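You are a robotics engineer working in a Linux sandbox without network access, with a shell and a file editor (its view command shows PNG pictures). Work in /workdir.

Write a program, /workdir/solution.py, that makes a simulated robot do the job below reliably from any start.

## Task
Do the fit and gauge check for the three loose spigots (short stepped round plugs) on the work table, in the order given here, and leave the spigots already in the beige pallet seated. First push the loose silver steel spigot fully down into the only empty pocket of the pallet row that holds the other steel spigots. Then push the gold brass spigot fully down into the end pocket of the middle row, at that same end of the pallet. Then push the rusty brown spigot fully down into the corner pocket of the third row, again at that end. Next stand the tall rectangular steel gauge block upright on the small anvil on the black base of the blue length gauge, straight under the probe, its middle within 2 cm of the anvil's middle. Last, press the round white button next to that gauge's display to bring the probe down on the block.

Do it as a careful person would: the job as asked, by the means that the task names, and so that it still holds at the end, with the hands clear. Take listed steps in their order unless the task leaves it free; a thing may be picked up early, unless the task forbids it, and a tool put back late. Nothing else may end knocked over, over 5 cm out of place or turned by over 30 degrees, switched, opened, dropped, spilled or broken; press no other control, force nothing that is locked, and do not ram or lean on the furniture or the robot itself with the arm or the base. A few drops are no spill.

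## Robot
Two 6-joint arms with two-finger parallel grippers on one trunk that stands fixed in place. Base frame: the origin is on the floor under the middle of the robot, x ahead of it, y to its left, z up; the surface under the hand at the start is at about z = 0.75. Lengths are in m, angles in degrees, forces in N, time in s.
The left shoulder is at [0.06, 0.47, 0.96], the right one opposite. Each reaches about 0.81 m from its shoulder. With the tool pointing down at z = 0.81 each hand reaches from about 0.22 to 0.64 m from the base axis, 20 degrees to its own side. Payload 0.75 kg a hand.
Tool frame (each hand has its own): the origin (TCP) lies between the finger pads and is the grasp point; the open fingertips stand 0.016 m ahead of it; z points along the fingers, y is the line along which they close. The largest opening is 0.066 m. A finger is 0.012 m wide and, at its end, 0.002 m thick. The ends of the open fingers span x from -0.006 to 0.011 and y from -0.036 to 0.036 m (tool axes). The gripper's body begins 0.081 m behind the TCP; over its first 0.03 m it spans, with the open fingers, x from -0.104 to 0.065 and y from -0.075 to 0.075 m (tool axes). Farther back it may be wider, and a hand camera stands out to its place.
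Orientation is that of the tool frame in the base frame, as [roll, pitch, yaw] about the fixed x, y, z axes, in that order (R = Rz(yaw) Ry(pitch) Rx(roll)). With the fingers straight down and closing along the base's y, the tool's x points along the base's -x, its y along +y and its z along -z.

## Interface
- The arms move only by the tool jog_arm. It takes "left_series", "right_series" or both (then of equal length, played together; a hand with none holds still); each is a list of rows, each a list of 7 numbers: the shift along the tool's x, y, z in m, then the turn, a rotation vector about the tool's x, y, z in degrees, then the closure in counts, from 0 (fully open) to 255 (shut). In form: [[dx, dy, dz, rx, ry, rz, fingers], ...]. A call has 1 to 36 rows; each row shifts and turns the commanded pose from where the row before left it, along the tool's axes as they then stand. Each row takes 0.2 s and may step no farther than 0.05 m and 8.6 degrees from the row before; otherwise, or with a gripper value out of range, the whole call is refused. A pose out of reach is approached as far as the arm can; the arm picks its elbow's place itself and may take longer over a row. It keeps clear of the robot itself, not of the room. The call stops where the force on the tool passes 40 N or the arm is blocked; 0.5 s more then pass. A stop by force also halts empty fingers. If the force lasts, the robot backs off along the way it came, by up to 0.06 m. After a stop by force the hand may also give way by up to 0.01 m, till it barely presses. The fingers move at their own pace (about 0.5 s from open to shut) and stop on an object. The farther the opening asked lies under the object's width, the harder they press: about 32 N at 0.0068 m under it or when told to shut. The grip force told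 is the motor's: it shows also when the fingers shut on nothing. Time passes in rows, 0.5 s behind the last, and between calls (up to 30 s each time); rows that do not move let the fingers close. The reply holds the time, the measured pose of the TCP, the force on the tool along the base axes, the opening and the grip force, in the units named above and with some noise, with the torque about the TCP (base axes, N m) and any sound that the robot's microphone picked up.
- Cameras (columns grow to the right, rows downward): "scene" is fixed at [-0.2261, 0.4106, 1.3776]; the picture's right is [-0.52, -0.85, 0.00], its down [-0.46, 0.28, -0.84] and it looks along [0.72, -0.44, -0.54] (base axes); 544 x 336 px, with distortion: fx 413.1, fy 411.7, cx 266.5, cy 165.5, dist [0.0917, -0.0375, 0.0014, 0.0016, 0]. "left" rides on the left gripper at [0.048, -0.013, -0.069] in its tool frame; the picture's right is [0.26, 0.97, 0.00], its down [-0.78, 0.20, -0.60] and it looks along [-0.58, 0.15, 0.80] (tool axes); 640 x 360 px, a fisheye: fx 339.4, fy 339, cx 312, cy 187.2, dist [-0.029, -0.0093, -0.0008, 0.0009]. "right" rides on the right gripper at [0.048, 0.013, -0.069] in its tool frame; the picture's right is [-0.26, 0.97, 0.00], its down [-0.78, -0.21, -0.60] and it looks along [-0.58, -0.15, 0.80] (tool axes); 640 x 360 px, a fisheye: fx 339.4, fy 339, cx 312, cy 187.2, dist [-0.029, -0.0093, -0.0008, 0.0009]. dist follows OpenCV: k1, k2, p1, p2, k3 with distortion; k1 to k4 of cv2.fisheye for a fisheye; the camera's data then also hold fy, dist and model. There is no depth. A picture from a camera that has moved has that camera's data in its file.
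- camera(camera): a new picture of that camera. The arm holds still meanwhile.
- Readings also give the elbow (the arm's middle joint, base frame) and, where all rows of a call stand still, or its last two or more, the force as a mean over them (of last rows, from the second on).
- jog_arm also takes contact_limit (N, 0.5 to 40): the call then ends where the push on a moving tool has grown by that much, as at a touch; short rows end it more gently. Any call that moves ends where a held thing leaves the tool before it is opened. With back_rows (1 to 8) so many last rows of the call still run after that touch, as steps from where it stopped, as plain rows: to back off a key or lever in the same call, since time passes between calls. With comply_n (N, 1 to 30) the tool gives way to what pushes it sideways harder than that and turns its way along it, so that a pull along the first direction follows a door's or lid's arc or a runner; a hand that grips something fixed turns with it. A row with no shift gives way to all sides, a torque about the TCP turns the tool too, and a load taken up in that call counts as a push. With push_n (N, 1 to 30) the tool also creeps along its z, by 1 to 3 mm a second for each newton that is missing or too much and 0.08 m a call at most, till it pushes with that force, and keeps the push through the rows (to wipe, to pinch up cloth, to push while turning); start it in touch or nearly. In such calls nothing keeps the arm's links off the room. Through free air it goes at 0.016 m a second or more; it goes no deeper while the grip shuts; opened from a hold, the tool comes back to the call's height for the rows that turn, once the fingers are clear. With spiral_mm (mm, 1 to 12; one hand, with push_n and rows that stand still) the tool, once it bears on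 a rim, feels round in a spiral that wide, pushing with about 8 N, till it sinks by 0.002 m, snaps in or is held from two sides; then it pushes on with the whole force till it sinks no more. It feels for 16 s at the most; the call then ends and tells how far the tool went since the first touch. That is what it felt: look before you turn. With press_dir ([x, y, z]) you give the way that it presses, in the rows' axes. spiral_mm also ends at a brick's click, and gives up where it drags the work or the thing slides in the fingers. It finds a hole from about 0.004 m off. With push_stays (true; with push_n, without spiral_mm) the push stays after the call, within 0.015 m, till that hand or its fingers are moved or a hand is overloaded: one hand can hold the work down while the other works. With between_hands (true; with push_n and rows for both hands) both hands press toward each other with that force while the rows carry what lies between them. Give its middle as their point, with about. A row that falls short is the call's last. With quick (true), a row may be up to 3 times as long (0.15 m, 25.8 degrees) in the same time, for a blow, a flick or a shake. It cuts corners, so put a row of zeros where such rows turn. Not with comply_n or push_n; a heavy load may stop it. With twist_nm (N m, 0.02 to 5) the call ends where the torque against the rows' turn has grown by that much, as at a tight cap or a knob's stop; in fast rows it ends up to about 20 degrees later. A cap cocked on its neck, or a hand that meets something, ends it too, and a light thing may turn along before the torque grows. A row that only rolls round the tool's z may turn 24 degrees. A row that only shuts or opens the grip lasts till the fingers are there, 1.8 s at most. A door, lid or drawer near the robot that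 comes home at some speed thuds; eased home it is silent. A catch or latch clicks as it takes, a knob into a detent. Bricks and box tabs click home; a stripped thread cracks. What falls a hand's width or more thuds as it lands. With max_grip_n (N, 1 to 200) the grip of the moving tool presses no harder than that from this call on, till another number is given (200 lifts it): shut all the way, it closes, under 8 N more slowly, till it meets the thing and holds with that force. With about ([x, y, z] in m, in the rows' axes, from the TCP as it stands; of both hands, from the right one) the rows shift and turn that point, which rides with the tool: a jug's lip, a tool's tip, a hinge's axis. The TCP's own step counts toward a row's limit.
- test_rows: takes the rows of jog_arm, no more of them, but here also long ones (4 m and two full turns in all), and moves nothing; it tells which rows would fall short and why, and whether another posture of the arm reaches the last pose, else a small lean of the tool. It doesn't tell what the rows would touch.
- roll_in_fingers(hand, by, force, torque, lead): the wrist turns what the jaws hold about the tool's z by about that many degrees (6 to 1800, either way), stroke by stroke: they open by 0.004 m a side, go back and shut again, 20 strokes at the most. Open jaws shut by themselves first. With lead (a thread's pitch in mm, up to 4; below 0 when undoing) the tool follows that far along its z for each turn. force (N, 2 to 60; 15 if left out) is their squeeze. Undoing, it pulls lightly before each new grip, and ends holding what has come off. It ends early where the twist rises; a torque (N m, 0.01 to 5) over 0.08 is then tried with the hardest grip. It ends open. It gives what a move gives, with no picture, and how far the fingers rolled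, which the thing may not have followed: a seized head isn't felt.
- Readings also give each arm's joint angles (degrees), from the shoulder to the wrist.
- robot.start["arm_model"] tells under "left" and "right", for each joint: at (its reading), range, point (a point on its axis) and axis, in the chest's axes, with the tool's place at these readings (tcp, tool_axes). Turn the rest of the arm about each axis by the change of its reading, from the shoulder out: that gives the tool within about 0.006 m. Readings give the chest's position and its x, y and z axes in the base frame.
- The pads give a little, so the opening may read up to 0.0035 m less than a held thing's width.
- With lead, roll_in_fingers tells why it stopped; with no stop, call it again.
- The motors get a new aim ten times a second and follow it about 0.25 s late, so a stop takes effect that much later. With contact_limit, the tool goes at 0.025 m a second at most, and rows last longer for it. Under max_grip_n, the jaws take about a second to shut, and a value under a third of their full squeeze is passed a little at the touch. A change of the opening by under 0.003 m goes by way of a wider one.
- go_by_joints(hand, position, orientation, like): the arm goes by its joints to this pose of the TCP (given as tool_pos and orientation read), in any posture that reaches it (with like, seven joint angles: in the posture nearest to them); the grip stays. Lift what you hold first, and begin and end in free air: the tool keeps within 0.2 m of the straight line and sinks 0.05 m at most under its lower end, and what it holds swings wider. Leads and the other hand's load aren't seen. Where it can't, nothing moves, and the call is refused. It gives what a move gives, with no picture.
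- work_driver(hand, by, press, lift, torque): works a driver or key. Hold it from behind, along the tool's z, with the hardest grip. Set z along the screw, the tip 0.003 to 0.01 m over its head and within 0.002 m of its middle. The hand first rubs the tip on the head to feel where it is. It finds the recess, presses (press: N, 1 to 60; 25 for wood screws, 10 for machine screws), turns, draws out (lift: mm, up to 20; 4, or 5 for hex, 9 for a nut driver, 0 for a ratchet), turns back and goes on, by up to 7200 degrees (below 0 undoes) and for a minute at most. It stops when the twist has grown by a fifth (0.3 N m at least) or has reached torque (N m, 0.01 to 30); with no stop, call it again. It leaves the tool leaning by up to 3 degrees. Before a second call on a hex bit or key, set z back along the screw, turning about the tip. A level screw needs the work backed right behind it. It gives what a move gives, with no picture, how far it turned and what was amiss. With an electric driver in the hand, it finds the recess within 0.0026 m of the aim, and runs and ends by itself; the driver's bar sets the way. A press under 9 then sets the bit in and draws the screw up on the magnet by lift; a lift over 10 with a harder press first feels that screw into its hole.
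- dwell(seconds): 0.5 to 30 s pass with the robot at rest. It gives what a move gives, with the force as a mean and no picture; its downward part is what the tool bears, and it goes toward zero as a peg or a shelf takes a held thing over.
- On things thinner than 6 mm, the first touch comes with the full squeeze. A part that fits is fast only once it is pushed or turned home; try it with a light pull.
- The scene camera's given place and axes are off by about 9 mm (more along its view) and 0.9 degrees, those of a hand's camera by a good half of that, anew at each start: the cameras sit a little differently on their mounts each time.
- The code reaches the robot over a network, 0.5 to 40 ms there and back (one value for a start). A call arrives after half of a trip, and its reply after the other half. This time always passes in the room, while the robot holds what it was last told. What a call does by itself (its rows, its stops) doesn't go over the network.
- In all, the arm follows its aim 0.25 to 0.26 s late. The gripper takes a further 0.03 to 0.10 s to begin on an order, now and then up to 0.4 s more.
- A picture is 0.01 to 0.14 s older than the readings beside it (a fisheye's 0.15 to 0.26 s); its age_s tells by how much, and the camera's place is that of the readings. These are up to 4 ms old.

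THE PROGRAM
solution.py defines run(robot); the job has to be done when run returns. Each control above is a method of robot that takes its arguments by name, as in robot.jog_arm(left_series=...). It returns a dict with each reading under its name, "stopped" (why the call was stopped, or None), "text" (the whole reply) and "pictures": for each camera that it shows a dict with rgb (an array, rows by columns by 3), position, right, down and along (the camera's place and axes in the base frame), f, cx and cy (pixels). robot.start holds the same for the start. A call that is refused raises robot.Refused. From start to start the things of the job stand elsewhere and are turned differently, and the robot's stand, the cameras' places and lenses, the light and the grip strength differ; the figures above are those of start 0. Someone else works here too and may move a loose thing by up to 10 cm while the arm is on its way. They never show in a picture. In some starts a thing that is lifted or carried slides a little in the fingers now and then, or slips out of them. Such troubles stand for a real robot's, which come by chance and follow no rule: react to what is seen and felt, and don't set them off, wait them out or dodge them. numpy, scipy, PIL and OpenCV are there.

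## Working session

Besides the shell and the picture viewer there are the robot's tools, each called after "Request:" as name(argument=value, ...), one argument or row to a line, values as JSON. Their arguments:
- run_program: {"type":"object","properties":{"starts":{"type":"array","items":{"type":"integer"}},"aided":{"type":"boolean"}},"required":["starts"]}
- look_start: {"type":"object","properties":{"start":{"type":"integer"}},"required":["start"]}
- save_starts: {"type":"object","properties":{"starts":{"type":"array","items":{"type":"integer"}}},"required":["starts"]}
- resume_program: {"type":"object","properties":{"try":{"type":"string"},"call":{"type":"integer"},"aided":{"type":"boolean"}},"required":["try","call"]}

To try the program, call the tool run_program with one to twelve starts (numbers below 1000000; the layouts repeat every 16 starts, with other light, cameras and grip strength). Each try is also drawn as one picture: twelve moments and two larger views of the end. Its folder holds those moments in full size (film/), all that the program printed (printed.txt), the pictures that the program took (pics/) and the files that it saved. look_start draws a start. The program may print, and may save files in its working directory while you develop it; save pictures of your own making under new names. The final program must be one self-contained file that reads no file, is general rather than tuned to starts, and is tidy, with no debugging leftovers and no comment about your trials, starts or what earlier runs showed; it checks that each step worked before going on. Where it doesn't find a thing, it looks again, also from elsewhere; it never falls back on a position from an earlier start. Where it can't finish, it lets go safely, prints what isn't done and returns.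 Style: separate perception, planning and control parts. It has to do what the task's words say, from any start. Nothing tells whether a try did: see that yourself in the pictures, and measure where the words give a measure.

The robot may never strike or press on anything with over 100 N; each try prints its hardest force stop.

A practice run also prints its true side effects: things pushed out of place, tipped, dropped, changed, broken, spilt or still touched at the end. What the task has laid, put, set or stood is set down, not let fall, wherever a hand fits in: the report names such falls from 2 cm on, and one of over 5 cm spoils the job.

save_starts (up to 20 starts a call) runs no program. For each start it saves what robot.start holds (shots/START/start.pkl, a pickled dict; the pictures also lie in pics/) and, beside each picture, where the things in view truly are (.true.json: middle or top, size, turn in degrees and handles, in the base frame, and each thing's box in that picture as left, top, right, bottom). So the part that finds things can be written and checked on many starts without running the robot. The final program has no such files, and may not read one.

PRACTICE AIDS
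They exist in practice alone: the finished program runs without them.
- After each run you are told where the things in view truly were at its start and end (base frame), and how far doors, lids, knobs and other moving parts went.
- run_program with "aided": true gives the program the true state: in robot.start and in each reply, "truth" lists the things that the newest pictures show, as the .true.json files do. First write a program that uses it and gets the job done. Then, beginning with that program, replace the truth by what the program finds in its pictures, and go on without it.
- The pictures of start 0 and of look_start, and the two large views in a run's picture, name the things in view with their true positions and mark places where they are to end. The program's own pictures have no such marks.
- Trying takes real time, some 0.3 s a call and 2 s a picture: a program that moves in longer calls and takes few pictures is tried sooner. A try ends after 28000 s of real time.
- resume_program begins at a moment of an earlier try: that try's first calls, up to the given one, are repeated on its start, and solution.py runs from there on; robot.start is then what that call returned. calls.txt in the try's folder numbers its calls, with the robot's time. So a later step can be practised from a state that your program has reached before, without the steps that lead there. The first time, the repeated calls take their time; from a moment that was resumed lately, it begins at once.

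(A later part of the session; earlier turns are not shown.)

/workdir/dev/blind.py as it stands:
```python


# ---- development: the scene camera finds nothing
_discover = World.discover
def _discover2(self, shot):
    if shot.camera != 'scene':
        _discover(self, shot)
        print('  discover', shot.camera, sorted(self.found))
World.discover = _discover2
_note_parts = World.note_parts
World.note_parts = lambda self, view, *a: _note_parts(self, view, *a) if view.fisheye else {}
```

Request:
run_program(
  starts=[84,108,109,110,111,112,113,114,115],
  aided=false,
)

```text
start 84: the program ran to its end; ended at 323 s after 147 calls; force stops 0; side effects: none; picture: runs/021_start84/film.png
truly, at the start (base frame, m): steel spigot middle [0.351, -0.204, 0.765], turned 165.0 degrees; fifth front pallet pocket top [0.285, -0.024, 0.767], turned -90.0 degrees; brass spigot middle [0.295, -0.119, 0.765], turned 26.0 degrees; fifth middle pallet pocket top [0.353, -0.024, 0.767], turned -90.0 degrees; rusty spigot middle [0.277, -0.245, 0.765], turned -119.0 degrees; fifth back pallet pocket top [0.447, -0.024, 0.767], turned -90.0 degrees; gauge block middle [0.306, -0.325, 0.775], turned -152.0 degrees; gauge anvil top [0.65, -0.285, 0.785], turned -90.0 degrees; white measure button middle [0.556, -0.32, 0.776], slid to -0.0 (shut 0.0, open 0.004); steel spigot middle [0.285, 0.048, 0.783], turned -90.0 degrees; steel spigot middle [0.285, 0.12, 0.783], turned -90.0 degrees; parts pallet middle [0.385, 0.12, 0.765], turned -90.0 degrees; gauge probe middle [0.65, -0.285, 0.975], slid to 0.0 (shut 0.0, open 0.11); steel spigot middle [0.285, 0.192, 0.783], turned -90.0 degrees; green wheel button middle [0.565, -0.445, 0.814], slid to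 -0.0 (shut 0.0, open 0.004); red stop button middle [0.565, -0.5, 0.814], slid to -0.0 (shut 0.0, open 0.004)
truly, at the end (base frame, m): steel spigot middle [0.283, -0.024, 0.783], turned 162.0 degrees; fifth front pallet pocket top [0.285, -0.024, 0.767], turned -90.0 degrees; brass spigot middle [0.353, -0.021, 0.783], turned 53.0 degrees; fifth middle pallet pocket top [0.353, -0.024, 0.767], turned -90.0 degrees; rusty spigot middle [0.449, -0.021, 0.783], turned -149.0 degrees; fifth back pallet pocket top [0.447, -0.024, 0.767], turned -90.0 degrees; gauge block middle [0.65, -0.284, 0.81], turned -11.0 degrees; gauge anvil top [0.65, -0.285, 0.785], turned -90.0 degrees; white measure button middle [0.556, -0.32, 0.776], slid to -0.0 (shut 0.0, open 0.004); green wheel button middle [0.565, -0.445, 0.814], slid to -0.0 (shut 0.0, open 0.004); red stop button middle [0.565, -0.5, 0.814], slid to -0.0 (shut 0.0, open 0.004); steel spigot middle [0.285, 0.192, 0.783], turned -90.0 degrees; blue cycle button middle [0.565, -0.555, 0.814], slid to -0.0 (shut 0.0, open 0.004); hatch switch middle [0.565, -0.625, 0.822], turned to 0.0 degrees (shut 0.0, open 90.0); gauge probe middle [0.65, -0.285, 0.975], slid to 0.0 (shut 0.0, open 0.11)
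truly, parts that move: white measure button slides from 0 (shut) to 4 (open) mm: -0 at the start, -0 to 4 on the way, -0 at the end; gauge probe slides from 0 (shut) to 110 (open) mm: 0 at the start, 0 to 48.7 on the way, 0 at the end; green wheel button slides from 0 (shut) to 4 (open) mm: -0 at the start, -0 to -0 on the way, -0 at the end; red stop button slides from 0 (shut) to 4 (open) mm: -0 at the start, -0 to -0 on the way, -0 at the end; blue cycle button slides from 0 (shut) to 4 (open) mm: -0 at the start, -0 to -0 on the way, -0 at the end; yellow reset button slides from 0 (shut) to 4 (open) mm: -0 at the start, -0 to -0 on the way, -0 at the end; hatch switch turns from 0 (shut) to 90 (open) degrees: 0 at the start, 0 to 0 on the way, 0 at the end; second table drawer slides from 0 (shut) to 340 (open) mm: 0 at the start, 0 to 0 on the way, 0 at the end
[146] The job is done.
[147] calls 147 cpu 37 wall 718

start 108: the program ran to its end; ended at 323 s after 176 calls; force stops 0; side effects: none; picture: runs/021_start108/film.png
truly, at the start (base frame, m): steel spigot middle [0.403, -0.332, 0.765], turned 105.0 degrees; fifth front pallet pocket top [0.276, -0.167, 0.767], turned -91.0 degrees; brass spigot middle [0.297, -0.266, 0.765], turned -180.0 degrees; fifth middle pallet pocket top [0.344, -0.168, 0.767], turned -91.0 degrees; rusty spigot middle [0.287, -0.353, 0.765], turned 75.0 degrees; fifth back pallet pocket top [0.438, -0.17, 0.767], turned -91.0 degrees; gauge block middle [0.481, -0.368, 0.775], turned 31.0 degrees; gauge anvil top [0.65, -0.285, 0.785], turned -90.0 degrees; white measure button middle [0.556, -0.32, 0.776], slid to -0.0 (shut 0.0, open 0.004); steel spigot middle [0.281, -0.023, 0.783], turned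 -91.0 degrees; steel spigot middle [0.275, -0.095, 0.783], turned -89.0 degrees; steel spigot middle [0.281, 0.049, 0.783], turned -91.0 degrees; parts pallet middle [0.38, -0.025, 0.765], turned -91.0 degrees; steel spigot middle [0.282, 0.122, 0.783], turned -92.0 degrees; gauge probe middle [0.65, -0.285, 0.975], slid to 0.0 (shut 0.0, open 0.11); green wheel button middle [0.565, -0.445, 0.814], slid to -0.0 (shut 0.0, open 0.004)
truly, at the end (base frame, m): steel spigot middle [0.277, -0.165, 0.783], turned 130.0 degrees; fifth front pallet pocket top [0.276, -0.167, 0.767], turned -91.0 degrees; brass spigot middle [0.345, -0.168, 0.783], turned 178.0 degrees; fifth middle pallet pocket top [0.344, -0.168, 0.767], turned -91.0 degrees; rusty spigot middle [0.44, -0.169, 0.783], turned 75.0 degrees; fifth back pallet pocket top [0.438, -0.17, 0.767], turned -91.0 degrees; gauge block middle [0.646, -0.284, 0.81], turned 78.0 degrees; gauge anvil top [0.65, -0.285, 0.785], turned -90.0 degrees; white measure button middle [0.556, -0.32, 0.776], slid to -0.0 (shut 0.0, open 0.004); green wheel button middle [0.565, -0.445, 0.814], slid to -0.0 (shut 0.0, open 0.004); red stop button middle [0.565, -0.5, 0.814], slid to -0.0 (shut 0.0, open 0.004); blue cycle button middle [0.565, -0.555, 0.814], slid to -0.0 (shut 0.0, open 0.004); hatch switch middle [0.565, -0.625, 0.822], turned to 0.0 degrees (shut 0.0, open 90.0); gauge probe middle [0.65, -0.285, 0.975], slid to 0.0 (shut 0.0, open 0.11)
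truly, parts that move: white measure button slides from 0 (shut) to 4 (open) mm: -0 at the start, -0 to 3.6 on the way, -0 at the end; gauge probe slides from 0 (shut) to 110 (open) mm: 0 at the start, 0 to 38.3 on the way, 0 at the end; green wheel button slides from 0 (shut) to 4 (open) mm: -0 at the start, -0 to -0 on the way, -0 at the end; red stop button slides from 0 (shut) to 4 (open) mm: -0 at the start, -0 to -0 on the way, -0 at the end; blue cycle button slides from 0 (shut) to 4 (open) mm: -0 at the start, -0 to -0 on the way, -0 at the end; hatch switch turns from 0 (shut) to 90 (open) degrees: 0 at the start, 0 to 0 on the way, 0 at the end; yellow reset button slides from 0 (shut) to 4 (open) mm: -0 at the start, -0 to -0 on the way, -0 at the end; second table drawer slides from 0 (shut) to 340 (open) mm: 0 at the start, 0 to 0 on the way, 0 at the end
[175] The job is done.
[176] calls 176 cpu 52 wall 763

start 109: the program ran to its end; ended at 574 s after 213 calls; force stops 0; side effects: none; picture: runs/021_start109/film.png
truly, at the start (base frame, m): steel spigot middle [0.411, -0.141, 0.765], turned 18.0 degrees; fifth front pallet pocket top [0.335, 0.014, 0.767], turned -90.0 degrees; brass spigot middle [0.34, -0.087, 0.765], turned 163.0 degrees; fifth middle pallet pocket top [0.403, 0.014, 0.767], turned -90.0 degrees; rusty spigot middle [0.386, -0.279, 0.765], turned 7.0 degrees; fifth back pallet pocket top [0.497, 0.014, 0.767], turned -90.0 degrees; gauge block middle [0.441, -0.342, 0.775], turned 162.0 degrees; gauge anvil top [0.7, -0.335, 0.785], turned -90.0 degrees; white measure button middle [0.606, -0.37, 0.776], slid to -0.0 (shut 0.0, open 0.004); steel spigot middle [0.335, 0.086, 0.783], turned -90.0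 degrees; steel spigot middle [0.335, 0.158, 0.783], turned -90.0 degrees; parts pallet middle [0.435, 0.158, 0.765], turned -90.0 degrees; steel spigot middle [0.335, 0.23, 0.783], turned -90.0 degrees; steel spigot middle [0.335, 0.302, 0.783], turned -90.0 degrees; second table drawer middle [0.42, 0.023, 0.63], slid to 0.0 (shut 0.0, open 0.34); gauge probe middle [0.7, -0.335, 0.975], slid to 0.0 (shut 0.0, open 0.11)
truly, at the end (base frame, m): steel spigot middle [0.336, 0.015, 0.783], turned 15.0 degrees; fifth front pallet pocket top [0.335, 0.014, 0.767], turned -90.0 degrees; brass spigot middle [0.406, 0.017, 0.783], turned 167.0 degrees; fifth middle pallet pocket top [0.403, 0.014, 0.767], turned -90.0 degrees; rusty spigot middle [0.499, 0.016, 0.783], turned -24.0 degrees; fifth back pallet pocket top [0.497, 0.014, 0.767], turned -90.0 degrees; gauge block middle [0.699, -0.333, 0.81], turned 162.0 degrees; gauge anvil top [0.7, -0.335, 0.785], turned -90.0 degrees; white measure button middle [0.606, -0.37, 0.776], slid to -0.0 (shut 0.0, open 0.004); steel spigot middle [0.335, 0.302, 0.783], turned -90.0 degrees; steel spigot middle [0.335, 0.23, 0.783], turned -90.0 degrees; green wheel button middle [0.615, -0.495, 0.814], slid to -0.0 (shut 0.0, open 0.004)
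truly, parts that move: white measure button slides from 0 (shut) to 4 (open) mm: -0 at the start, -0 to 3.9 on the way, -0 at the end; second table drawer slides from 0 (shut) to 340 (open) mm: 0 at the start, 0 to 0 on the way, 0 at the end; gauge probe slides from 0 (shut) to 110 (open) mm: 0 at the start, 0 to 41.6 on the way, 0 at the end; green wheel button slides from 0 (shut) to 4 (open) mm: -0 at the start, -0 to -0 on the way, -0 at the end; first table drawer slides from 0 (shut) to 340 (open) mm: 0 at the start, 0 to 0 on the way, 0 at the end; third table drawer slides from 0 (shut) to 340 (open) mm: 0 at the start, 0 to 0 on the way, 0 at the end; hatch switch turns from 0 (shut) to 90 (open) degrees: 0 at the start, 0 to 0 on the way, 0 at the end; main switch turns from 0 (shut) to 90 (open) degrees: 90 at the start, 90 to 90 on the way, 90 at the end
[74] Setback: the brass spigot isn't in the fingers.
[112] Setback: the rusty spigot has moved.
[149] Setback: the gauge block isn't where it was.
[212] The job is done.
[213] calls 213 cpu 48 wall 1144

start 110: the program ran to its end; ended at 331 s after 160 calls; force stops 0; side effects: none; picture: runs/021_start110/film.png
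truly, at the start (base frame, m): steel spigot middle [0.395, -0.271, 0.765], turned 1.0 degrees; fifth front pallet pocket top [0.424, -0.05, 0.767], turned -135.0 degrees; brass spigot middle [0.326, -0.134, 0.765], turned 94.0 degrees; fifth middle pallet pocket top [0.472, -0.098, 0.767], turned -135.0 degrees; rusty spigot middle [0.303, -0.215, 0.765], turned -95.0 degrees; fifth back pallet pocket top [0.538, -0.165, 0.767], turned -135.0 degrees; gauge block middle [0.31, -0.308, 0.775], turned 95.0 degrees; gauge anvil top [0.435, -0.555, 0.785], turned -135.0 degrees; white measure button middle [0.344, -0.513, 0.776], slid to -0.0 (shut 0.0, open 0.004); gauge probe middle [0.435, -0.555, 0.975], slid to 0.0 (shut 0.0, open 0.11); steel spigot middle [0.474, 0.001, 0.783], turned -135.0 degrees; steel spigot middle [0.525, 0.052, 0.783], turned -135.0 degrees; green wheel button middle [0.262, -0.608, 0.814], slid to -0.0 (shut 0.0, open 0.004); steel spigot middle [0.576, 0.103, 0.783], turned -135.0 degrees; parts pallet middle [0.596, -0.019, 0.765], turned -135.0 degrees; red stop button middle [0.223, -0.647, 0.814], slid to -0.0 (shut 0.0, open 0.004)
truly, at the end (base frame, m): steel spigot middle [0.424, -0.049, 0.783], turned -1.0 degrees; fifth front pallet pocket top [0.424, -0.05, 0.767], turned -135.0 degrees; brass spigot middle [0.475, -0.097, 0.783], turned 92.0 degrees; fifth middle pallet pocket top [0.472, -0.098, 0.767], turned -135.0 degrees; rusty spigot middle [0.54, -0.162, 0.783], turned -109.0 degrees; fifth back pallet pocket top [0.538, -0.165, 0.767], turned -135.0 degrees; gauge block middle [0.434, -0.551, 0.81], turned 123.0 degrees; gauge anvil top [0.435, -0.555, 0.785], turned -135.0 degrees; white measure button middle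 [0.344, -0.513, 0.776], slid to -0.0 (shut 0.0, open 0.004); gauge probe middle [0.435, -0.555, 0.975], slid to 0.0 (shut 0.0, open 0.11); green wheel button middle [0.262, -0.608, 0.814], slid to -0.0 (shut 0.0, open 0.004); red stop button middle [0.223, -0.647, 0.814], slid to -0.0 (shut 0.0, open 0.004); blue cycle button middle [0.184, -0.686, 0.814], slid to -0.0 (shut 0.0, open 0.004); yellow reset button middle [0.226, -0.728, 0.814], slid to -0.0 (shut 0.0, open 0.004); hatch switch middle [0.134, -0.735, 0.822], turned to 0.0 degrees (shut 0.0, open 90.0); main switch middle [0.203, -0.804, 0.821], turned to 90.0 degrees (shut 0.0, open 90.0)
truly, parts that move: white measure button slides from 0 (shut) to 4 (open) mm: -0 at the start, -0 to 4 on the way, -0 at the end; gauge probe slides from 0 (shut) to 110 (open) mm: 0 at the start, 0 to 42.2 on the way, 0 at the end; green wheel button slides from 0 (shut) to 4 (open) mm: -0 at the start, -0 to -0 on the way, -0 at the end; red stop button slides from 0 (shut) to 4 (open) mm: -0 at the start, -0 to -0 on the way, -0 at the end; blue cycle button slides from 0 (shut) to 4 (open) mm: -0 at the start, -0 to -0 on the way, -0 at the end; yellow reset button slides from 0 (shut) to 4 (open) mm: -0 at the start, -0 to -0 on the way, -0 at the end; hatch switch turns from 0 (shut) to 90 (open) degrees: 0 at the start, 0 to 0 on the way, 0 at the end; main switch turns from 0 (shut) to 90 (open) degrees: 90 at the start, 90 to 90 on the way, 90 at the end
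[65] Setback: the brass spigot has moved.
[159] The job is done.
[160] calls 160 cpu 42 wall 746

start 111: the program ran to its end; ended at 519 s after 196 calls; force stops 0; side effects: none; picture: runs/021_start111/film.png
truly, at the start (base frame, m): steel spigot middle [0.442, -0.06, 0.765], turned -166.0 degrees; fifth front pallet pocket top [0.335, 0.1, 0.767], turned -90.0 degrees; brass spigot middle [0.391, 0.011, 0.765], turned 3.0 degrees; fifth middle pallet pocket top [0.403, 0.1, 0.767], turned -90.0 degrees; rusty spigot middle [0.402, -0.153, 0.765], turned -176.0 degrees; fifth back pallet pocket top [0.497, 0.1, 0.767], turned -90.0 degrees; gauge block middle [0.466, -0.169, 0.775], turned -13.0 degrees; gauge anvil top [0.7, -0.185, 0.785], turned -90.0 degrees; white measure button middle [0.606, -0.22, 0.776], slid to -0.0 (shut 0.0, open 0.004); steel spigot middle [0.335, 0.172, 0.783], turned -90.0 degrees; steel spigot middle [0.335, 0.244, 0.783], turned -90.0 degrees; parts pallet middle [0.435, 0.244, 0.765], turned -90.0 degrees; steel spigot middle [0.335, 0.316, 0.783], turned -90.0 degrees; gauge probe middle [0.7, -0.185, 0.975], slid to 0.0 (shut 0.0, open 0.11); second table drawer middle [0.42, 0.173, 0.63], slid to 0.0 (shut 0.0, open 0.34); steel spigot middle [0.335, 0.388, 0.783], turned -90.0 degrees
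truly, at the end (base frame, m): steel spigot middle [0.337, 0.103, 0.783], turned -161.0 degrees; fifth front pallet pocket top [0.335, 0.1, 0.767], turned -90.0 degrees; brass spigot middle [0.404, 0.099, 0.783], turned 20.0 degrees; fifth middle pallet pocket top [0.403, 0.1, 0.767], turned -90.0 degrees; rusty spigot middle [0.5, 0.099, 0.783], turned -153.0 degrees; fifth back pallet pocket top [0.497, 0.1, 0.767], turned -90.0 degrees; gauge block middle [0.698, -0.187, 0.81], turned 4.0 degrees; gauge anvil top [0.7, -0.185, 0.785], turned -90.0 degrees; white measure button middle [0.606, -0.22, 0.776], slid to -0.0 (shut 0.0, open 0.004); steel spigot middle [0.335, 0.388, 0.783], turned -90.0 degrees; steel spigot middle [0.335, 0.316, 0.783], turned -90.0 degrees; steel spigot middle [0.335, 0.244, 0.783], turned -90.0 degrees; steel spigot middle [0.335, 0.172, 0.783], turned -90.0 degrees; parts pallet middle [0.435, 0.244, 0.765], turned -90.0 degrees; hatch switch middle [0.615, -0.525, 0.822], turned to 0.0 degrees (shut 0.0, open 90.0); blue cycle button middle [0.615, -0.455, 0.814], slid to -0.0 (shut 0.0, open 0.004)
truly, parts that move: white measure button slides from 0 (shut) to 4 (open) mm: -0 at the start, -0 to 4 on the way, -0 at the end; gauge probe slides from 0 (shut) to 110 (open) mm: 0 at the start, 0 to 45.5 on the way, 0 at the end; second table drawer slides from 0 (shut) to 340 (open) mm: 0 at the start, 0 to 0 on the way, 0 at the end; green wheel button slides from 0 (shut) to 4 (open) mm: -0 at the start, -0 to -0 on the way, -0 at the end; hatch switch turns from 0 (shut) to 90 (open) degrees: 0 at the start, 0 to 0 on the way, 0 at the end; blue cycle button slides from 0 (shut) to 4 (open) mm: -0 at the start, -0 to -0 on the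 way, -0 at the end; first table drawer slides from 0 (shut) to 340 (open) mm: 0 at the start, 0 to 0 on the way, 0 at the end; third table drawer slides from 0 (shut) to 340 (open) mm: 0 at the start, 0 to 0 on the way, 0 at the end
[191] The job is done.
[196] calls 196 cpu 42 wall 1055

start 112: the program ran to its end; ended at 345 s after 164 calls; force stops 0; side effects: none; picture: runs/021_start112/film.png
truly, at the start (base frame, m): steel spigot middle [0.478, 0.162, 0.765], turned 145.0 degrees; fifth front pallet pocket top [0.327, 0.284, 0.767], turned -91.0 degrees; brass spigot middle [0.343, 0.148, 0.765], turned -75.0 degrees; fifth middle pallet pocket top [0.395, 0.283, 0.767], turned -91.0 degrees; rusty spigot middle [0.406, 0.104, 0.765], turned -72.0 degrees; fifth back pallet pocket top [0.489, 0.281, 0.767], turned -91.0 degrees; gauge block middle [0.329, 0.036, 0.775], turned -71.0 degrees; gauge anvil top [0.7, 0.165, 0.785], turned -90.0 degrees; white measure button middle [0.606, 0.13, 0.776], slid to -0.0 (shut 0.0, open 0.004); steel spigot middle [0.326, 0.356, 0.783], turned -89.0 degrees; steel spigot middle [0.331, 0.428, 0.783], turned -91.0 degrees; parts pallet middle [0.43, 0.426, 0.765], turned -91.0 degrees; green wheel button middle [0.615, 0.005, 0.814], slid to -0.0 (shut 0.0, open 0.004); red stop button middle [0.615, -0.05, 0.814], slid to -0.0 (shut 0.0, open 0.004); blue cycle button middle [0.615, -0.105, 0.814], slid to -0.0 (shut 0.0, open 0.004); steel spigot middle [0.333, 0.499, 0.783], turned -91.0 degrees
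truly, at the end (base frame, m): steel spigot middle [0.328, 0.282, 0.783], turned 147.0 degrees; fifth front pallet pocket top [0.327, 0.284, 0.767], turned -91.0 degrees; brass spigot middle [0.396, 0.282, 0.783], turned -83.0 degrees; fifth middle pallet pocket top [0.395, 0.283, 0.767], turned -91.0 degrees; rusty spigot middle [0.491, 0.279, 0.783], turned -73.0 degrees; fifth back pallet pocket top [0.489, 0.28, 0.767], turned -91.0 degrees; gauge block middle [0.698, 0.162, 0.81], turned -96.0 degrees; gauge anvil top [0.7, 0.165, 0.785], turned -90.0 degrees; white measure button middle [0.606, 0.13, 0.776], slid to -0.0 (shut 0.0, open 0.004); vice jaw middle [0.289, -0.54, 0.82], slid to 0.0 (shut 0.0, open 0.08); vice screw bar middle [0.215, -0.54, 0.796], turned to 0.0 degrees (shut 0.0, open 200.0); steel spigot middle [0.333, 0.499, 0.783], turned -91.0 degrees; steel spigot middle [0.331, 0.427, 0.783], turned -91.0 degrees; steel spigot middle [0.331, 0.575, 0.783], turned -92.0 degrees; steel spigot middle [0.326, 0.356, 0.783], turned -89.0 degrees; parts pallet middle [0.43, 0.426, 0.765], turned -91.0 degrees
truly, parts that move: white measure button slides from 0 (shut) to 4 (open) mm: -0 at the start, -0 to 4 on the way, -0 at the end; green wheel button slides from 0 (shut) to 4 (open) mm: -0 at the start, -0 to -0 on the way, -0 at the end; red stop button slides from 0 (shut) to 4 (open) mm: -0 at the start, -0 to -0 on the way, -0 at the end; blue cycle button slides from 0 (shut) to 4 (open) mm: -0 at the start, -0 to -0 on the way, -0 at the end; vice jaw slides from 0 (shut) to 80 (open) mm: 0 at the start, 0 to 0 on the way, 0 at the end; vice screw bar turns from 0 (shut) to 200 (open) degrees: 0 at the start, 0 to 0 on the way, 0 at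 the end; gauge probe slides from 0 (shut) to 110 (open) mm: 0 at the start, 0 to 44 on the way, 0 at the end; yellow reset button slides from 0 (shut) to 4 (open) mm: -0 at the start, -0 to -0 on the way, -0 at the end
[161] The job is done.
[164] calls 164 cpu 43 wall 773

start 113: the program ran to its end; ended at 470 s after 198 calls; force stops 0; side effects: none; picture: runs/021_start113/film.png
truly, at the start (base frame, m): steel spigot middle [0.41, -0.165, 0.765], turned 154.0 degrees; fifth front pallet pocket top [0.285, -0.005, 0.767], turned -90.0 degrees; brass spigot middle [0.27, -0.147, 0.765], turned -161.0 degrees; fifth middle pallet pocket top [0.353, -0.005, 0.767], turned -90.0 degrees; rusty spigot middle [0.342, -0.22, 0.765], turned -98.0 degrees; fifth back pallet pocket top [0.447, -0.005, 0.767], turned -90.0 degrees; gauge block middle [0.482, -0.256, 0.775], turned -163.0 degrees; gauge anvil top [0.65, -0.285, 0.785], turned -90.0 degrees; white measure button middle [0.556, -0.32, 0.776], slid to -0.0 (shut 0.0, open 0.004); steel spigot middle [0.285, 0.067, 0.783], turned -90.0 degrees; steel spigot middle [0.285, 0.139, 0.783], turned -90.0 degrees; green wheel button middle [0.565, -0.445, 0.814], slid to -0.0 (shut 0.0, open 0.004); red stop button middle [0.565, -0.5, 0.814], slid to -0.0 (shut 0.0, open 0.004); parts pallet middle [0.385, 0.139, 0.765], turned -90.0 degrees; blue cycle button middle [0.565, -0.555, 0.814], slid to -0.0 (shut 0.0, open 0.004); gauge probe middle [0.65, -0.285, 0.975], slid to 0.0 (shut 0.0, open 0.11)
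truly, at the end (base frame, m): steel spigot middle [0.284, -0.006, 0.783], turned 153.0 degrees; fifth front pallet pocket top [0.285, -0.005, 0.767], turned -90.0 degrees; brass spigot middle [0.353, -0.005, 0.783], turned -161.0 degrees; fifth middle pallet pocket top [0.353, -0.005, 0.767], turned -90.0 degrees; rusty spigot middle [0.449, -0.002, 0.783], turned -123.0 degrees; fifth back pallet pocket top [0.447, -0.005, 0.767], turned -90.0 degrees; gauge block middle [0.648, -0.284, 0.81], turned -102.0 degrees; gauge anvil top [0.65, -0.285, 0.785], turned -90.0 degrees; white measure button middle [0.556, -0.32, 0.776], slid to -0.0 (shut 0.0, open 0.004); steel spigot middle [0.285, 0.283, 0.783], turned -90.0 degrees; steel spigot middle [0.285, 0.211, 0.783], turned -90.0 degrees; green wheel button middle [0.565, -0.445, 0.814], slid to -0.0 (shut 0.0, open 0.004); red stop button middle [0.565, -0.5, 0.814], slid to -0.0 (shut 0.0, open 0.004); blue cycle button middle [0.565, -0.555, 0.814], slid to -0.0 (shut 0.0, open 0.004); hatch switch middle [0.565, -0.625, 0.822], turned to 0.0 degrees (shut 0.0, open 90.0); gauge probe middle [0.65, -0.285, 0.975], slid to 0.0 (shut 0.0, open 0.11)
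truly, parts that move: white measure button slides from 0 (shut) to 4 (open) mm: -0 at the start, -0 to 3.6 on the way, -0 at the end; green wheel button slides from 0 (shut) to 4 (open) mm: -0 at the start, -0 to -0 on the way, -0 at the end; red stop button slides from 0 (shut) to 4 (open) mm: -0 at the start, -0 to -0 on the way, -0 at the end; blue cycle button slides from 0 (shut) to 4 (open) mm: -0 at the start, -0 to -0 on the way, -0 at the end; gauge probe slides from 0 (shut) to 110 (open) mm: 0 at the start, 0 to 34.3 on the way, 0 at the end; hatch switch turns from 0 (shut) to 90 (open) degrees: 0 at the start, 0 to 0 on the way, 0 at the end; yellow reset button slides from 0 (shut) to 4 (open) mm: -0 at the start, -0 to -0 on the way, -0 at the end; second table drawer slides from 0 (shut) to 340 (open) mm: 0 at the start, 0 to 0 on the way, 0 at the end
[197] The job is done.
[198] calls 198 cpu 44 wall 1037

start 114: the program ran to its end; ended at 527 s after 186 calls; force stops 0; side effects: none; picture: runs/021_start114/film.png
truly, at the start (base frame, m): steel spigot middle [0.394, -0.167, 0.765], turned -29.0 degrees; fifth front pallet pocket top [0.335, 0.011, 0.767], turned -90.0 degrees; brass spigot middle [0.301, -0.179, 0.765], turned -46.0 degrees; fifth middle pallet pocket top [0.403, 0.011, 0.767], turned -90.0 degrees; rusty spigot middle [0.31, -0.273, 0.765], turned 32.0 degrees; fifth back pallet pocket top [0.497, 0.011, 0.767], turned -90.0 degrees; gauge block middle [0.481, -0.164, 0.775], turned -112.0 degrees; gauge anvil top [0.7, -0.235, 0.785], turned -90.0 degrees; white measure button middle [0.606, -0.27, 0.776], slid to -0.0 (shut 0.0, open 0.004); steel spigot middle [0.335, 0.083, 0.783], turned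 -90.0 degrees; steel spigot middle [0.335, 0.155, 0.783], turned -90.0 degrees; gauge probe middle [0.7, -0.235, 0.975], slid to 0.0 (shut 0.0, open 0.11); green wheel button middle [0.615, -0.395, 0.814], slid to -0.0 (shut 0.0, open 0.004); steel spigot middle [0.335, 0.227, 0.783], turned -90.0 degrees; parts pallet middle [0.435, 0.155, 0.765], turned -90.0 degrees; red stop button middle [0.615, -0.45, 0.814], slid to -0.0 (shut 0.0, open 0.004)
truly, at the end (base frame, m): steel spigot middle [0.335, 0.013, 0.783], turned -19.0 degrees; fifth front pallet pocket top [0.335, 0.011, 0.767], turned -90.0 degrees; brass spigot middle [0.403, 0.012, 0.783], turned -62.0 degrees; fifth middle pallet pocket top [0.403, 0.011, 0.767], turned -90.0 degrees; rusty spigot middle [0.499, 0.013, 0.783], turned -7.0 degrees; fifth back pallet pocket top [0.497, 0.011, 0.767], turned -90.0 degrees; gauge block middle [0.702, -0.234, 0.81], turned -90.0 degrees; gauge anvil top [0.7, -0.235, 0.785], turned -90.0 degrees; white measure button middle [0.606, -0.27, 0.776], slid to -0.0 (shut 0.0, open 0.004); red stop button middle [0.615, -0.45, 0.814], slid to -0.0 (shut 0.0, open 0.004); blue cycle button middle [0.615, -0.505, 0.814], slid to -0.0 (shut 0.0, open 0.004)
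truly, parts that move: white measure button slides from 0 (shut) to 4 (open) mm: -0 at the start, -0 to 4 on the way, -0 at the end; gauge probe slides from 0 (shut) to 110 (open) mm: 0 at the start, 0 to 43.1 on the way, 0 at the end; green wheel button slides from 0 (shut) to 4 (open) mm: -0 at the start, -0 to -0 on the way, -0 at the end; red stop button slides from 0 (shut) to 4 (open) mm: -0 at the start, -0 to -0 on the way, -0 at the end; blue cycle button slides from 0 (shut) to 4 (open) mm: -0 at the start, -0 to -0 on the way, -0 at the end; hatch switch turns from 0 (shut) to 90 (open) degrees: 0 at the start, 0 to 0 on the way, 0 at the end; second table drawer slides from 0 (shut) to 340 (open) mm: 0 at the start, 0 to 0 on the way, 0 at the end; third table drawer slides from 0 (shut) to 340 (open) mm: 0 at the start, 0 to 0 on the way, 0 at the end
[185] The job is done.
[186] calls 186 cpu 37 wall 1067

start 115: the program ran to its end; ended at 362 s after 170 calls; force stops 0; side effects: none; picture: runs/021_start115/film.png
truly, at the start (base frame, m): steel spigot middle [0.358, -0.215, 0.765], turned 106.0 degrees; fifth front pallet pocket top [0.285, -0.116, 0.767], turned -90.0 degrees; brass spigot middle [0.253, -0.295, 0.765], turned 121.0 degrees; fifth middle pallet pocket top [0.353, -0.116, 0.767], turned -90.0 degrees; rusty spigot middle [0.329, -0.354, 0.765], turned 152.0 degrees; fifth back pallet pocket top [0.447, -0.116, 0.767], turned -90.0 degrees; gauge block middle [0.389, -0.336, 0.775], turned -1.0 degrees; gauge anvil top [0.65, -0.285, 0.785], turned -90.0 degrees; white measure button middle [0.556, -0.32, 0.776], slid to -0.0 (shut 0.0, open 0.004); steel spigot middle [0.285, -0.044, 0.783], turned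 -90.0 degrees; steel spigot middle [0.285, 0.028, 0.783], turned -90.0 degrees; steel spigot middle [0.285, 0.1, 0.783], turned -90.0 degrees; parts pallet middle [0.385, 0.028, 0.765], turned -90.0 degrees; steel spigot middle [0.285, 0.172, 0.783], turned -90.0 degrees; gauge probe middle [0.65, -0.285, 0.975], slid to 0.0 (shut 0.0, open 0.11); green wheel button middle [0.565, -0.445, 0.814], slid to -0.0 (shut 0.0, open 0.004)
truly, at the end (base frame, m): steel spigot middle [0.286, -0.114, 0.783], turned 118.0 degrees; fifth front pallet pocket top [0.285, -0.116, 0.767], turned -90.0 degrees; brass spigot middle [0.353, -0.115, 0.783], turned 122.0 degrees; fifth middle pallet pocket top [0.353, -0.116, 0.767], turned -90.0 degrees; rusty spigot middle [0.449, -0.114, 0.783], turned 160.0 degrees; fifth back pallet pocket top [0.447, -0.116, 0.767], turned -90.0 degrees; gauge block middle [0.648, -0.285, 0.81], turned -13.0 degrees; gauge anvil top [0.65, -0.285, 0.785], turned -90.0 degrees; white measure button middle [0.556, -0.32, 0.776], slid to -0.0 (shut 0.0, open 0.004); green wheel button middle [0.565, -0.445, 0.814], slid to -0.0 (shut 0.0, open 0.004); red stop button middle [0.565, -0.5, 0.814], slid to -0.0 (shut 0.0, open 0.004); blue cycle button middle [0.565, -0.555, 0.814], slid to -0.0 (shut 0.0, open 0.004); steel spigot middle [0.285, 0.172, 0.783], turned -90.0 degrees; hatch switch middle [0.565, -0.625, 0.822], turned to 0.0 degrees (shut 0.0, open 90.0)
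truly, parts that move: white measure button slides from 0 (shut) to 4 (open) mm: -0 at the start, -0 to 4 on the way, -0 at the end; gauge probe slides from 0 (shut) to 110 (open) mm: 0 at the start, 0 to 39.3 on the way, 0 at the end; green wheel button slides from 0 (shut) to 4 (open) mm: -0 at the start, -0 to -0 on the way, -0 at the end; red stop button slides from 0 (shut) to 4 (open) mm: -0 at the start, -0 to -0 on the way, -0 at the end; blue cycle button slides from 0 (shut) to 4 (open) mm: -0 at the start, -0 to -0 on the way, -0 at the end; hatch switch turns from 0 (shut) to 90 (open) degrees: 0 at the start, 0 to 0 on the way, 0 at the end; yellow reset button slides from 0 (shut) to 4 (open) mm: -0 at the start, -0 to -0 on the way, -0 at the end; second table drawer slides from 0 (shut) to 340 (open) mm: 0 at the start, 0 to 0 on the way, 0 at the end
[40] Setback: the steel spigot has moved.
[46] Setback: the steel spigot isn't where it was.
[77] Setback: the brass spigot has moved.
[169] The job is done.
[170] calls 170 cpu 42 wall 804
```

```bash
cd /workdir && cat build.sh && ./build.sh final && wc -l solution.py && tail -60 solution.py && grep -n -i -E "debug|pickle|open\(|truth|imwrite|\.save|np\.load" solution.py
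```

```text
#!/bin/bash
# ./build.sh -> development build with hooks;  ./build.sh drop -> also lets parts go;  ./build.sh final -> clean build
cd /workdir && cat src/[a-z]_*.py > dev/lib.py
if [ "$1" = final ]; then cp dev/lib.py solution.py; else cat dev/lib.py dev/debug.py > solution.py; fi
if [ "$1" = drop ]; then cat dev/drop.py >> solution.py; fi
if [ "$1" = blind ]; then cat dev/blind.py >> solution.py; fi
python -m pyflakes dev/lib.py 2>/dev/null; python -c "import ast;ast.parse(open('solution.py').read())"
2073 solution.py
            raise Setback("no hand can reach the button")
        arm, tool = self.use(plan[0]), plan[1]
        arm.open(0)
        self.travel(tool.shifted(0.05 * UP))
        for height in (0.016, 0.008):
            self.look()
            button = self.world.place("gauge")(BUTTON)
            arm.set_wrist(tool, FINGERTIP, button + height * UP)
            arm.settle(FINGERTIP, button + height * UP, 0.002)
        arm.sounds = ""
        try:
            arm.slide(FINGERTIP, button - 0.003 * UP, stride=SLOW, free=False)
            for force in (3.0, 6.0, 9.0, 12.0):
                if "click" not in arm.sounds:
                    arm.bear_down(force)
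        except Setback as setback:
            print(f"Setback: {setback}.")
        self.clicked = "click" in arm.sounds
        arm.slide(FINGERTIP, button + 0.05 * UP)

    def read_display(self):
        """Whether the display shows a length; None if it can't be read."""
        for spin in np.array([0, 50, -50]) * DEG:
            view = self.view_of(self.world.place("gauge")((*DISPLAY_CENTRE, PANEL_TOP)), 0.19, spin)
            reading = view and shows_length(view, self.world.place("gauge"))
            if reading is not None:
                return reading
        return None

    def measure(self):
        """Brings the probe down on the block."""
        if not self.clicked:
            self.press_button()
        reading = self.read_display()
        if not (reading or (self.clicked and reading is None)):
            self.clicked = False
            raise Setback("the gauge shows no length")

    def seat(self, name):
        self.bring(name, pocket_goal(*self.pockets[name]))

    def run(self):
        steps = [("find the things", self.survey, 6),
                 *((f"seat the {name}", functools.partial(self.seat, name), 12) for name in SPIGOTS),
                 ("stand the gauge block on the anvil", functools.partial(self.bring, BLOCK, anvil_goal()), 12),
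                 ("press the gauge's button", self.measure, 5)]
        try:
            while steps:
                self.persist(*steps[0][1:])
                steps.pop(0)
            print("The job is done.")
        except Impasse as impasse:
            print(f"Giving up: {impasse}. Not done: {', '.join(step[0] for step in steps)}.")
        for step in (self.let_go, self.park):
            with contextlib.suppress(Impasse):
                self.persist(step, 3)


def run(robot):
    Job(robot).run()
657:        guesses = [guess for guess in search(view, edges, area, 0.0015, yaws, 80) if is_open(guess.p)]
903:    def is_open(self, point):
939:        on_table = [[self.is_open(spot + corner) for corner in box_points((-0.02, -0.02, 0), (0.02, 0.02, 0), 1)]
1353:    return patches[:1] + [patch for patch in patches[1:] if world.is_open(patch)]
1362:    return [spot for spot in spots if world.is_open(spot) and room.distances(spot + ring).min() > 0.011]
1601:    def open(self, gap):
1699:                self.use(hand).open(FULL_GAP)
1708:        arm.open(FULL_GAP)
1829:        arm.open(open_gap(name))
1842:        arm.open(0)
1855:            self.arm.open(open_gap(name))
1937:        arm.open(open_gap(name))
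2016:        arm.open(0)
```

Request:
run_program(
  starts=[208,209,210,211,212,213,214,215,216,217,218,219],
)

```text
start 208: the program ran to its end; ended at 396 s after 200 calls; force stops 0; side effects: none; picture: runs/022_start208/film.png
truly, at the start (base frame, m): steel spigot middle [0.478, 0.162, 0.765], turned 145.0 degrees; fifth front pallet pocket top [0.327, 0.284, 0.767], turned -91.0 degrees; brass spigot middle [0.343, 0.148, 0.765], turned -75.0 degrees; fifth middle pallet pocket top [0.395, 0.283, 0.767], turned -91.0 degrees; rusty spigot middle [0.406, 0.104, 0.765], turned -72.0 degrees; fifth back pallet pocket top [0.489, 0.281, 0.767], turned -91.0 degrees; gauge block middle [0.329, 0.036, 0.775], turned -71.0 degrees; gauge anvil top [0.7, 0.165, 0.785], turned -90.0 degrees; white measure button middle [0.606, 0.13, 0.776], slid to -0.0 (shut 0.0, open 0.004); steel spigot middle [0.326, 0.356, 0.783], turned -89.0 degrees; red stop button middle [0.615, -0.05, 0.814], slid to -0.0 (shut 0.0, open 0.004); blue cycle button middle [0.615, -0.105, 0.814], slid to -0.0 (shut 0.0, open 0.004); green wheel button middle [0.615, 0.005, 0.814], slid to -0.0 (shut 0.0, open 0.004); steel spigot middle [0.331, 0.428, 0.783], turned -91.0 degrees; hatch switch middle [0.615, -0.175, 0.822], turned to 0.0 degrees (shut 0.0, open 90.0); steel spigot middle [0.333, 0.499, 0.783], turned -91.0 degrees
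truly, at the end (base frame, m): steel spigot middle [0.328, 0.283, 0.783], turned 146.0 degrees; fifth front pallet pocket top [0.327, 0.284, 0.767], turned -91.0 degrees; brass spigot middle [0.398, 0.28, 0.783], turned -79.0 degrees; fifth middle pallet pocket top [0.395, 0.283, 0.767], turned -91.0 degrees; rusty spigot middle [0.492, 0.279, 0.783], turned -69.0 degrees; fifth back pallet pocket top [0.489, 0.281, 0.767], turned -91.0 degrees; gauge block middle [0.698, 0.163, 0.81], turned -96.0 degrees; gauge anvil top [0.7, 0.165, 0.785], turned -90.0 degrees; white measure button middle [0.606, 0.13, 0.776], slid to -0.0 (shut 0.0, open 0.004); vice jaw middle [0.289, -0.54, 0.82], slid to 0.0 (shut 0.0, open 0.08); vice screw bar middle [0.215, -0.54, 0.796], turned to 0.0 degrees (shut 0.0, open 200.0); steel spigot middle [0.333, 0.499, 0.783], turned -91.0 degrees; steel spigot middle [0.331, 0.428, 0.783], turned -91.0 degrees; steel spigot middle [0.331, 0.575, 0.783], turned -92.0 degrees; steel spigot middle [0.326, 0.356, 0.783], turned -89.0 degrees; parts pallet middle [0.43, 0.426, 0.765], turned -91.0 degrees
truly, parts that move: white measure button slides from 0 (shut) to 4 (open) mm: -0 at the start, -0 to 4 on the way, -0 at the end; red stop button slides from 0 (shut) to 4 (open) mm: -0 at the start, -0 to -0 on the way, -0 at the end; blue cycle button slides from 0 (shut) to 4 (open) mm: -0 at the start, -0 to -0 on the way, -0 at the end; green wheel button slides from 0 (shut) to 4 (open) mm: -0 at the start, -0 to -0 on the way, -0 at the end; hatch switch turns from 0 (shut) to 90 (open) degrees: 0 at the start, 0 to 0 on the way, 0 at the end; vice jaw slides from 0 (shut) to 80 (open) mm: 0 at the start, 0 to 0 on the way, 0 at the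 end; vice screw bar turns from 0 (shut) to 200 (open) degrees: 0 at the start, 0 to 0 on the way, 0 at the end; gauge probe slides from 0 (shut) to 110 (open) mm: 0 at the start, 0 to 47 on the way, 0 at the end
The job is done.

start 209: the program ran to its end; ended at 383 s after 160 calls; force stops 0; side effects: none; picture: runs/022_start209/film.png
truly, at the start (base frame, m): steel spigot middle [0.41, -0.165, 0.765], turned 154.0 degrees; fifth front pallet pocket top [0.285, -0.005, 0.767], turned -90.0 degrees; brass spigot middle [0.27, -0.147, 0.765], turned -161.0 degrees; fifth middle pallet pocket top [0.353, -0.005, 0.767], turned -90.0 degrees; rusty spigot middle [0.342, -0.22, 0.765], turned -98.0 degrees; fifth back pallet pocket top [0.447, -0.005, 0.767], turned -90.0 degrees; gauge block middle [0.482, -0.256, 0.775], turned -163.0 degrees; gauge anvil top [0.65, -0.285, 0.785], turned -90.0 degrees; white measure button middle [0.556, -0.32, 0.776], slid to -0.0 (shut 0.0, open 0.004); steel spigot middle [0.285, 0.067, 0.783], turned -90.0 degrees; steel spigot middle [0.285, 0.139, 0.783], turned -90.0 degrees; parts pallet middle [0.385, 0.139, 0.765], turned -90.0 degrees; steel spigot middle [0.285, 0.211, 0.783], turned -90.0 degrees; gauge probe middle [0.65, -0.285, 0.975], slid to 0.0 (shut 0.0, open 0.11); steel spigot middle [0.285, 0.283, 0.783], turned -90.0 degrees; second table drawer middle [0.37, 0.073, 0.63], slid to 0.0 (shut 0.0, open 0.34)
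truly, at the end (base frame, m): steel spigot middle [0.284, -0.004, 0.783], turned 153.0 degrees; fifth front pallet pocket top [0.285, -0.005, 0.767], turned -90.0 degrees; brass spigot middle [0.353, -0.003, 0.783], turned -159.0 degrees; fifth middle pallet pocket top [0.353, -0.005, 0.767], turned -90.0 degrees; rusty spigot middle [0.449, -0.002, 0.783], turned -56.0 degrees; fifth back pallet pocket top [0.447, -0.005, 0.767], turned -90.0 degrees; gauge block middle [0.65, -0.285, 0.81], turned -103.0 degrees; gauge anvil top [0.65, -0.285, 0.785], turned -90.0 degrees; white measure button middle [0.556, -0.32, 0.776], slid to -0.0 (shut 0.0, open 0.004); steel spigot middle [0.285, 0.283, 0.783], turned -90.0 degrees; steel spigot middle [0.285, 0.211, 0.783], turned -90.0 degrees; green wheel button middle [0.565, -0.445, 0.814], slid to -0.0 (shut 0.0, open 0.004); red stop button middle [0.565, -0.5, 0.814], slid to -0.0 (shut 0.0, open 0.004); blue cycle button middle [0.565, -0.555, 0.814], slid to -0.0 (shut 0.0, open 0.004); hatch switch middle [0.565, -0.625, 0.822], turned to 0.0 degrees (shut 0.0, open 90.0)
truly, parts that move: white measure button slides from 0 (shut) to 4 (open) mm: -0 at the start, -0 to 4 on the way, -0 at the end; gauge probe slides from 0 (shut) to 110 (open) mm: 0 at the start, 0 to 47.3 on the way, 0 at the end; second table drawer slides from 0 (shut) to 340 (open) mm: 0 at the start, 0 to 0 on the way, 0 at the end; green wheel button slides from 0 (shut) to 4 (open) mm: -0 at the start, -0 to -0 on the way, -0 at the end; red stop button slides from 0 (shut) to 4 (open) mm: -0 at the start, -0 to -0 on the way, -0 at the end; hatch switch turns from 0 (shut) to 90 (open) degrees: 0 at the start, 0 to 0 on the way, 0 at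 the end; blue cycle button slides from 0 (shut) to 4 (open) mm: -0 at the start, -0 to -0 on the way, -0 at the end; yellow reset button slides from 0 (shut) to 4 (open) mm: -0 at the start, -0 to -0 on the way, -0 at the end
The job is done.

start 210: the program ran to its end; ended at 448 s after 183 calls; force stops 0; side effects: none; picture: runs/022_start210/film.png
truly, at the start (base frame, m): steel spigot middle [0.394, -0.167, 0.765], turned -29.0 degrees; fifth front pallet pocket top [0.335, 0.011, 0.767], turned -90.0 degrees; brass spigot middle [0.301, -0.179, 0.765], turned -46.0 degrees; fifth middle pallet pocket top [0.403, 0.011, 0.767], turned -90.0 degrees; rusty spigot middle [0.31, -0.273, 0.765], turned 32.0 degrees; fifth back pallet pocket top [0.497, 0.011, 0.767], turned -90.0 degrees; gauge block middle [0.481, -0.164, 0.775], turned -112.0 degrees; gauge anvil top [0.7, -0.235, 0.785], turned -90.0 degrees; white measure button middle [0.606, -0.27, 0.776], slid to -0.0 (shut 0.0, open 0.004); steel spigot middle [0.335, 0.083, 0.783], turned -90.0 degrees; gauge probe middle [0.7, -0.235, 0.975], slid to 0.0 (shut 0.0, open 0.11); green wheel button middle [0.615, -0.395, 0.814], slid to -0.0 (shut 0.0, open 0.004); steel spigot middle [0.335, 0.155, 0.783], turned -90.0 degrees; red stop button middle [0.615, -0.45, 0.814], slid to -0.0 (shut 0.0, open 0.004); blue cycle button middle [0.615, -0.505, 0.814], slid to -0.0 (shut 0.0, open 0.004); steel spigot middle [0.335, 0.227, 0.783], turned -90.0 degrees
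truly, at the end (base frame, m): steel spigot middle [0.337, 0.012, 0.783], turned -23.0 degrees; fifth front pallet pocket top [0.335, 0.011, 0.767], turned -90.0 degrees; brass spigot middle [0.403, 0.013, 0.783], turned -45.0 degrees; fifth middle pallet pocket top [0.403, 0.011, 0.767], turned -90.0 degrees; rusty spigot middle [0.498, 0.014, 0.783], turned -6.0 degrees; fifth back pallet pocket top [0.497, 0.011, 0.767], turned -90.0 degrees; gauge block middle [0.698, -0.235, 0.81], turned -90.0 degrees; gauge anvil top [0.7, -0.235, 0.785], turned -90.0 degrees; white measure button middle [0.606, -0.27, 0.776], slid to -0.0 (shut 0.0, open 0.004); steel spigot middle [0.335, 0.227, 0.783], turned -90.0 degrees
truly, parts that move: white measure button slides from 0 (shut) to 4 (open) mm: -0 at the start, -0 to 4 on the way, -0 at the end; gauge probe slides from 0 (shut) to 110 (open) mm: 0 at the start, 0 to 51.5 on the way, 0 at the end; green wheel button slides from 0 (shut) to 4 (open) mm: -0 at the start, -0 to -0 on the way, -0 at the end; red stop button slides from 0 (shut) to 4 (open) mm: -0 at the start, -0 to -0 on the way, -0 at the end; blue cycle button slides from 0 (shut) to 4 (open) mm: -0 at the start, -0 to -0 on the way, -0 at the end; yellow reset button slides from 0 (shut) to 4 (open) mm: -0 at the start, -0 to -0 on the way, -0 at the end; second table drawer slides from 0 (shut) to 340 (open) mm: 0 at the start, 0 to 0 on the way, 0 at the end; third table drawer slides from 0 (shut) to 340 (open) mm: 0 at the start, 0 to 0 on the way, 0 at the end
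Setback: the brass spigot has moved.
Setback: the brass spigot has moved.
The job is done.

start 211: the program ran to its end; ended at 377 s after 166 calls; force stops 0; side effects: none; picture: runs/022_start211/film.png
truly, at the start (base frame, m): steel spigot middle [0.358, -0.215, 0.765], turned 106.0 degrees; fifth front pallet pocket top [0.285, -0.116, 0.767], turned -90.0 degrees; brass spigot middle [0.253, -0.295, 0.765], turned 121.0 degrees; fifth middle pallet pocket top [0.353, -0.116, 0.767], turned -90.0 degrees; rusty spigot middle [0.329, -0.354, 0.765], turned 152.0 degrees; fifth back pallet pocket top [0.447, -0.116, 0.767], turned -90.0 degrees; gauge block middle [0.389, -0.336, 0.775], turned -1.0 degrees; gauge anvil top [0.65, -0.285, 0.785], turned -90.0 degrees; white measure button middle [0.556, -0.32, 0.776], slid to -0.0 (shut 0.0, open 0.004); steel spigot middle [0.285, -0.044, 0.783], turned -90.0 degrees; steel spigot middle [0.285, 0.028, 0.783], turned -90.0 degrees; steel spigot middle [0.285, 0.1, 0.783], turned -90.0 degrees; parts pallet middle [0.385, 0.028, 0.765], turned -90.0 degrees; steel spigot middle [0.285, 0.172, 0.783], turned -90.0 degrees; gauge probe middle [0.65, -0.285, 0.975], slid to 0.0 (shut 0.0, open 0.11); green wheel button middle [0.565, -0.445, 0.814], slid to -0.0 (shut 0.0, open 0.004)
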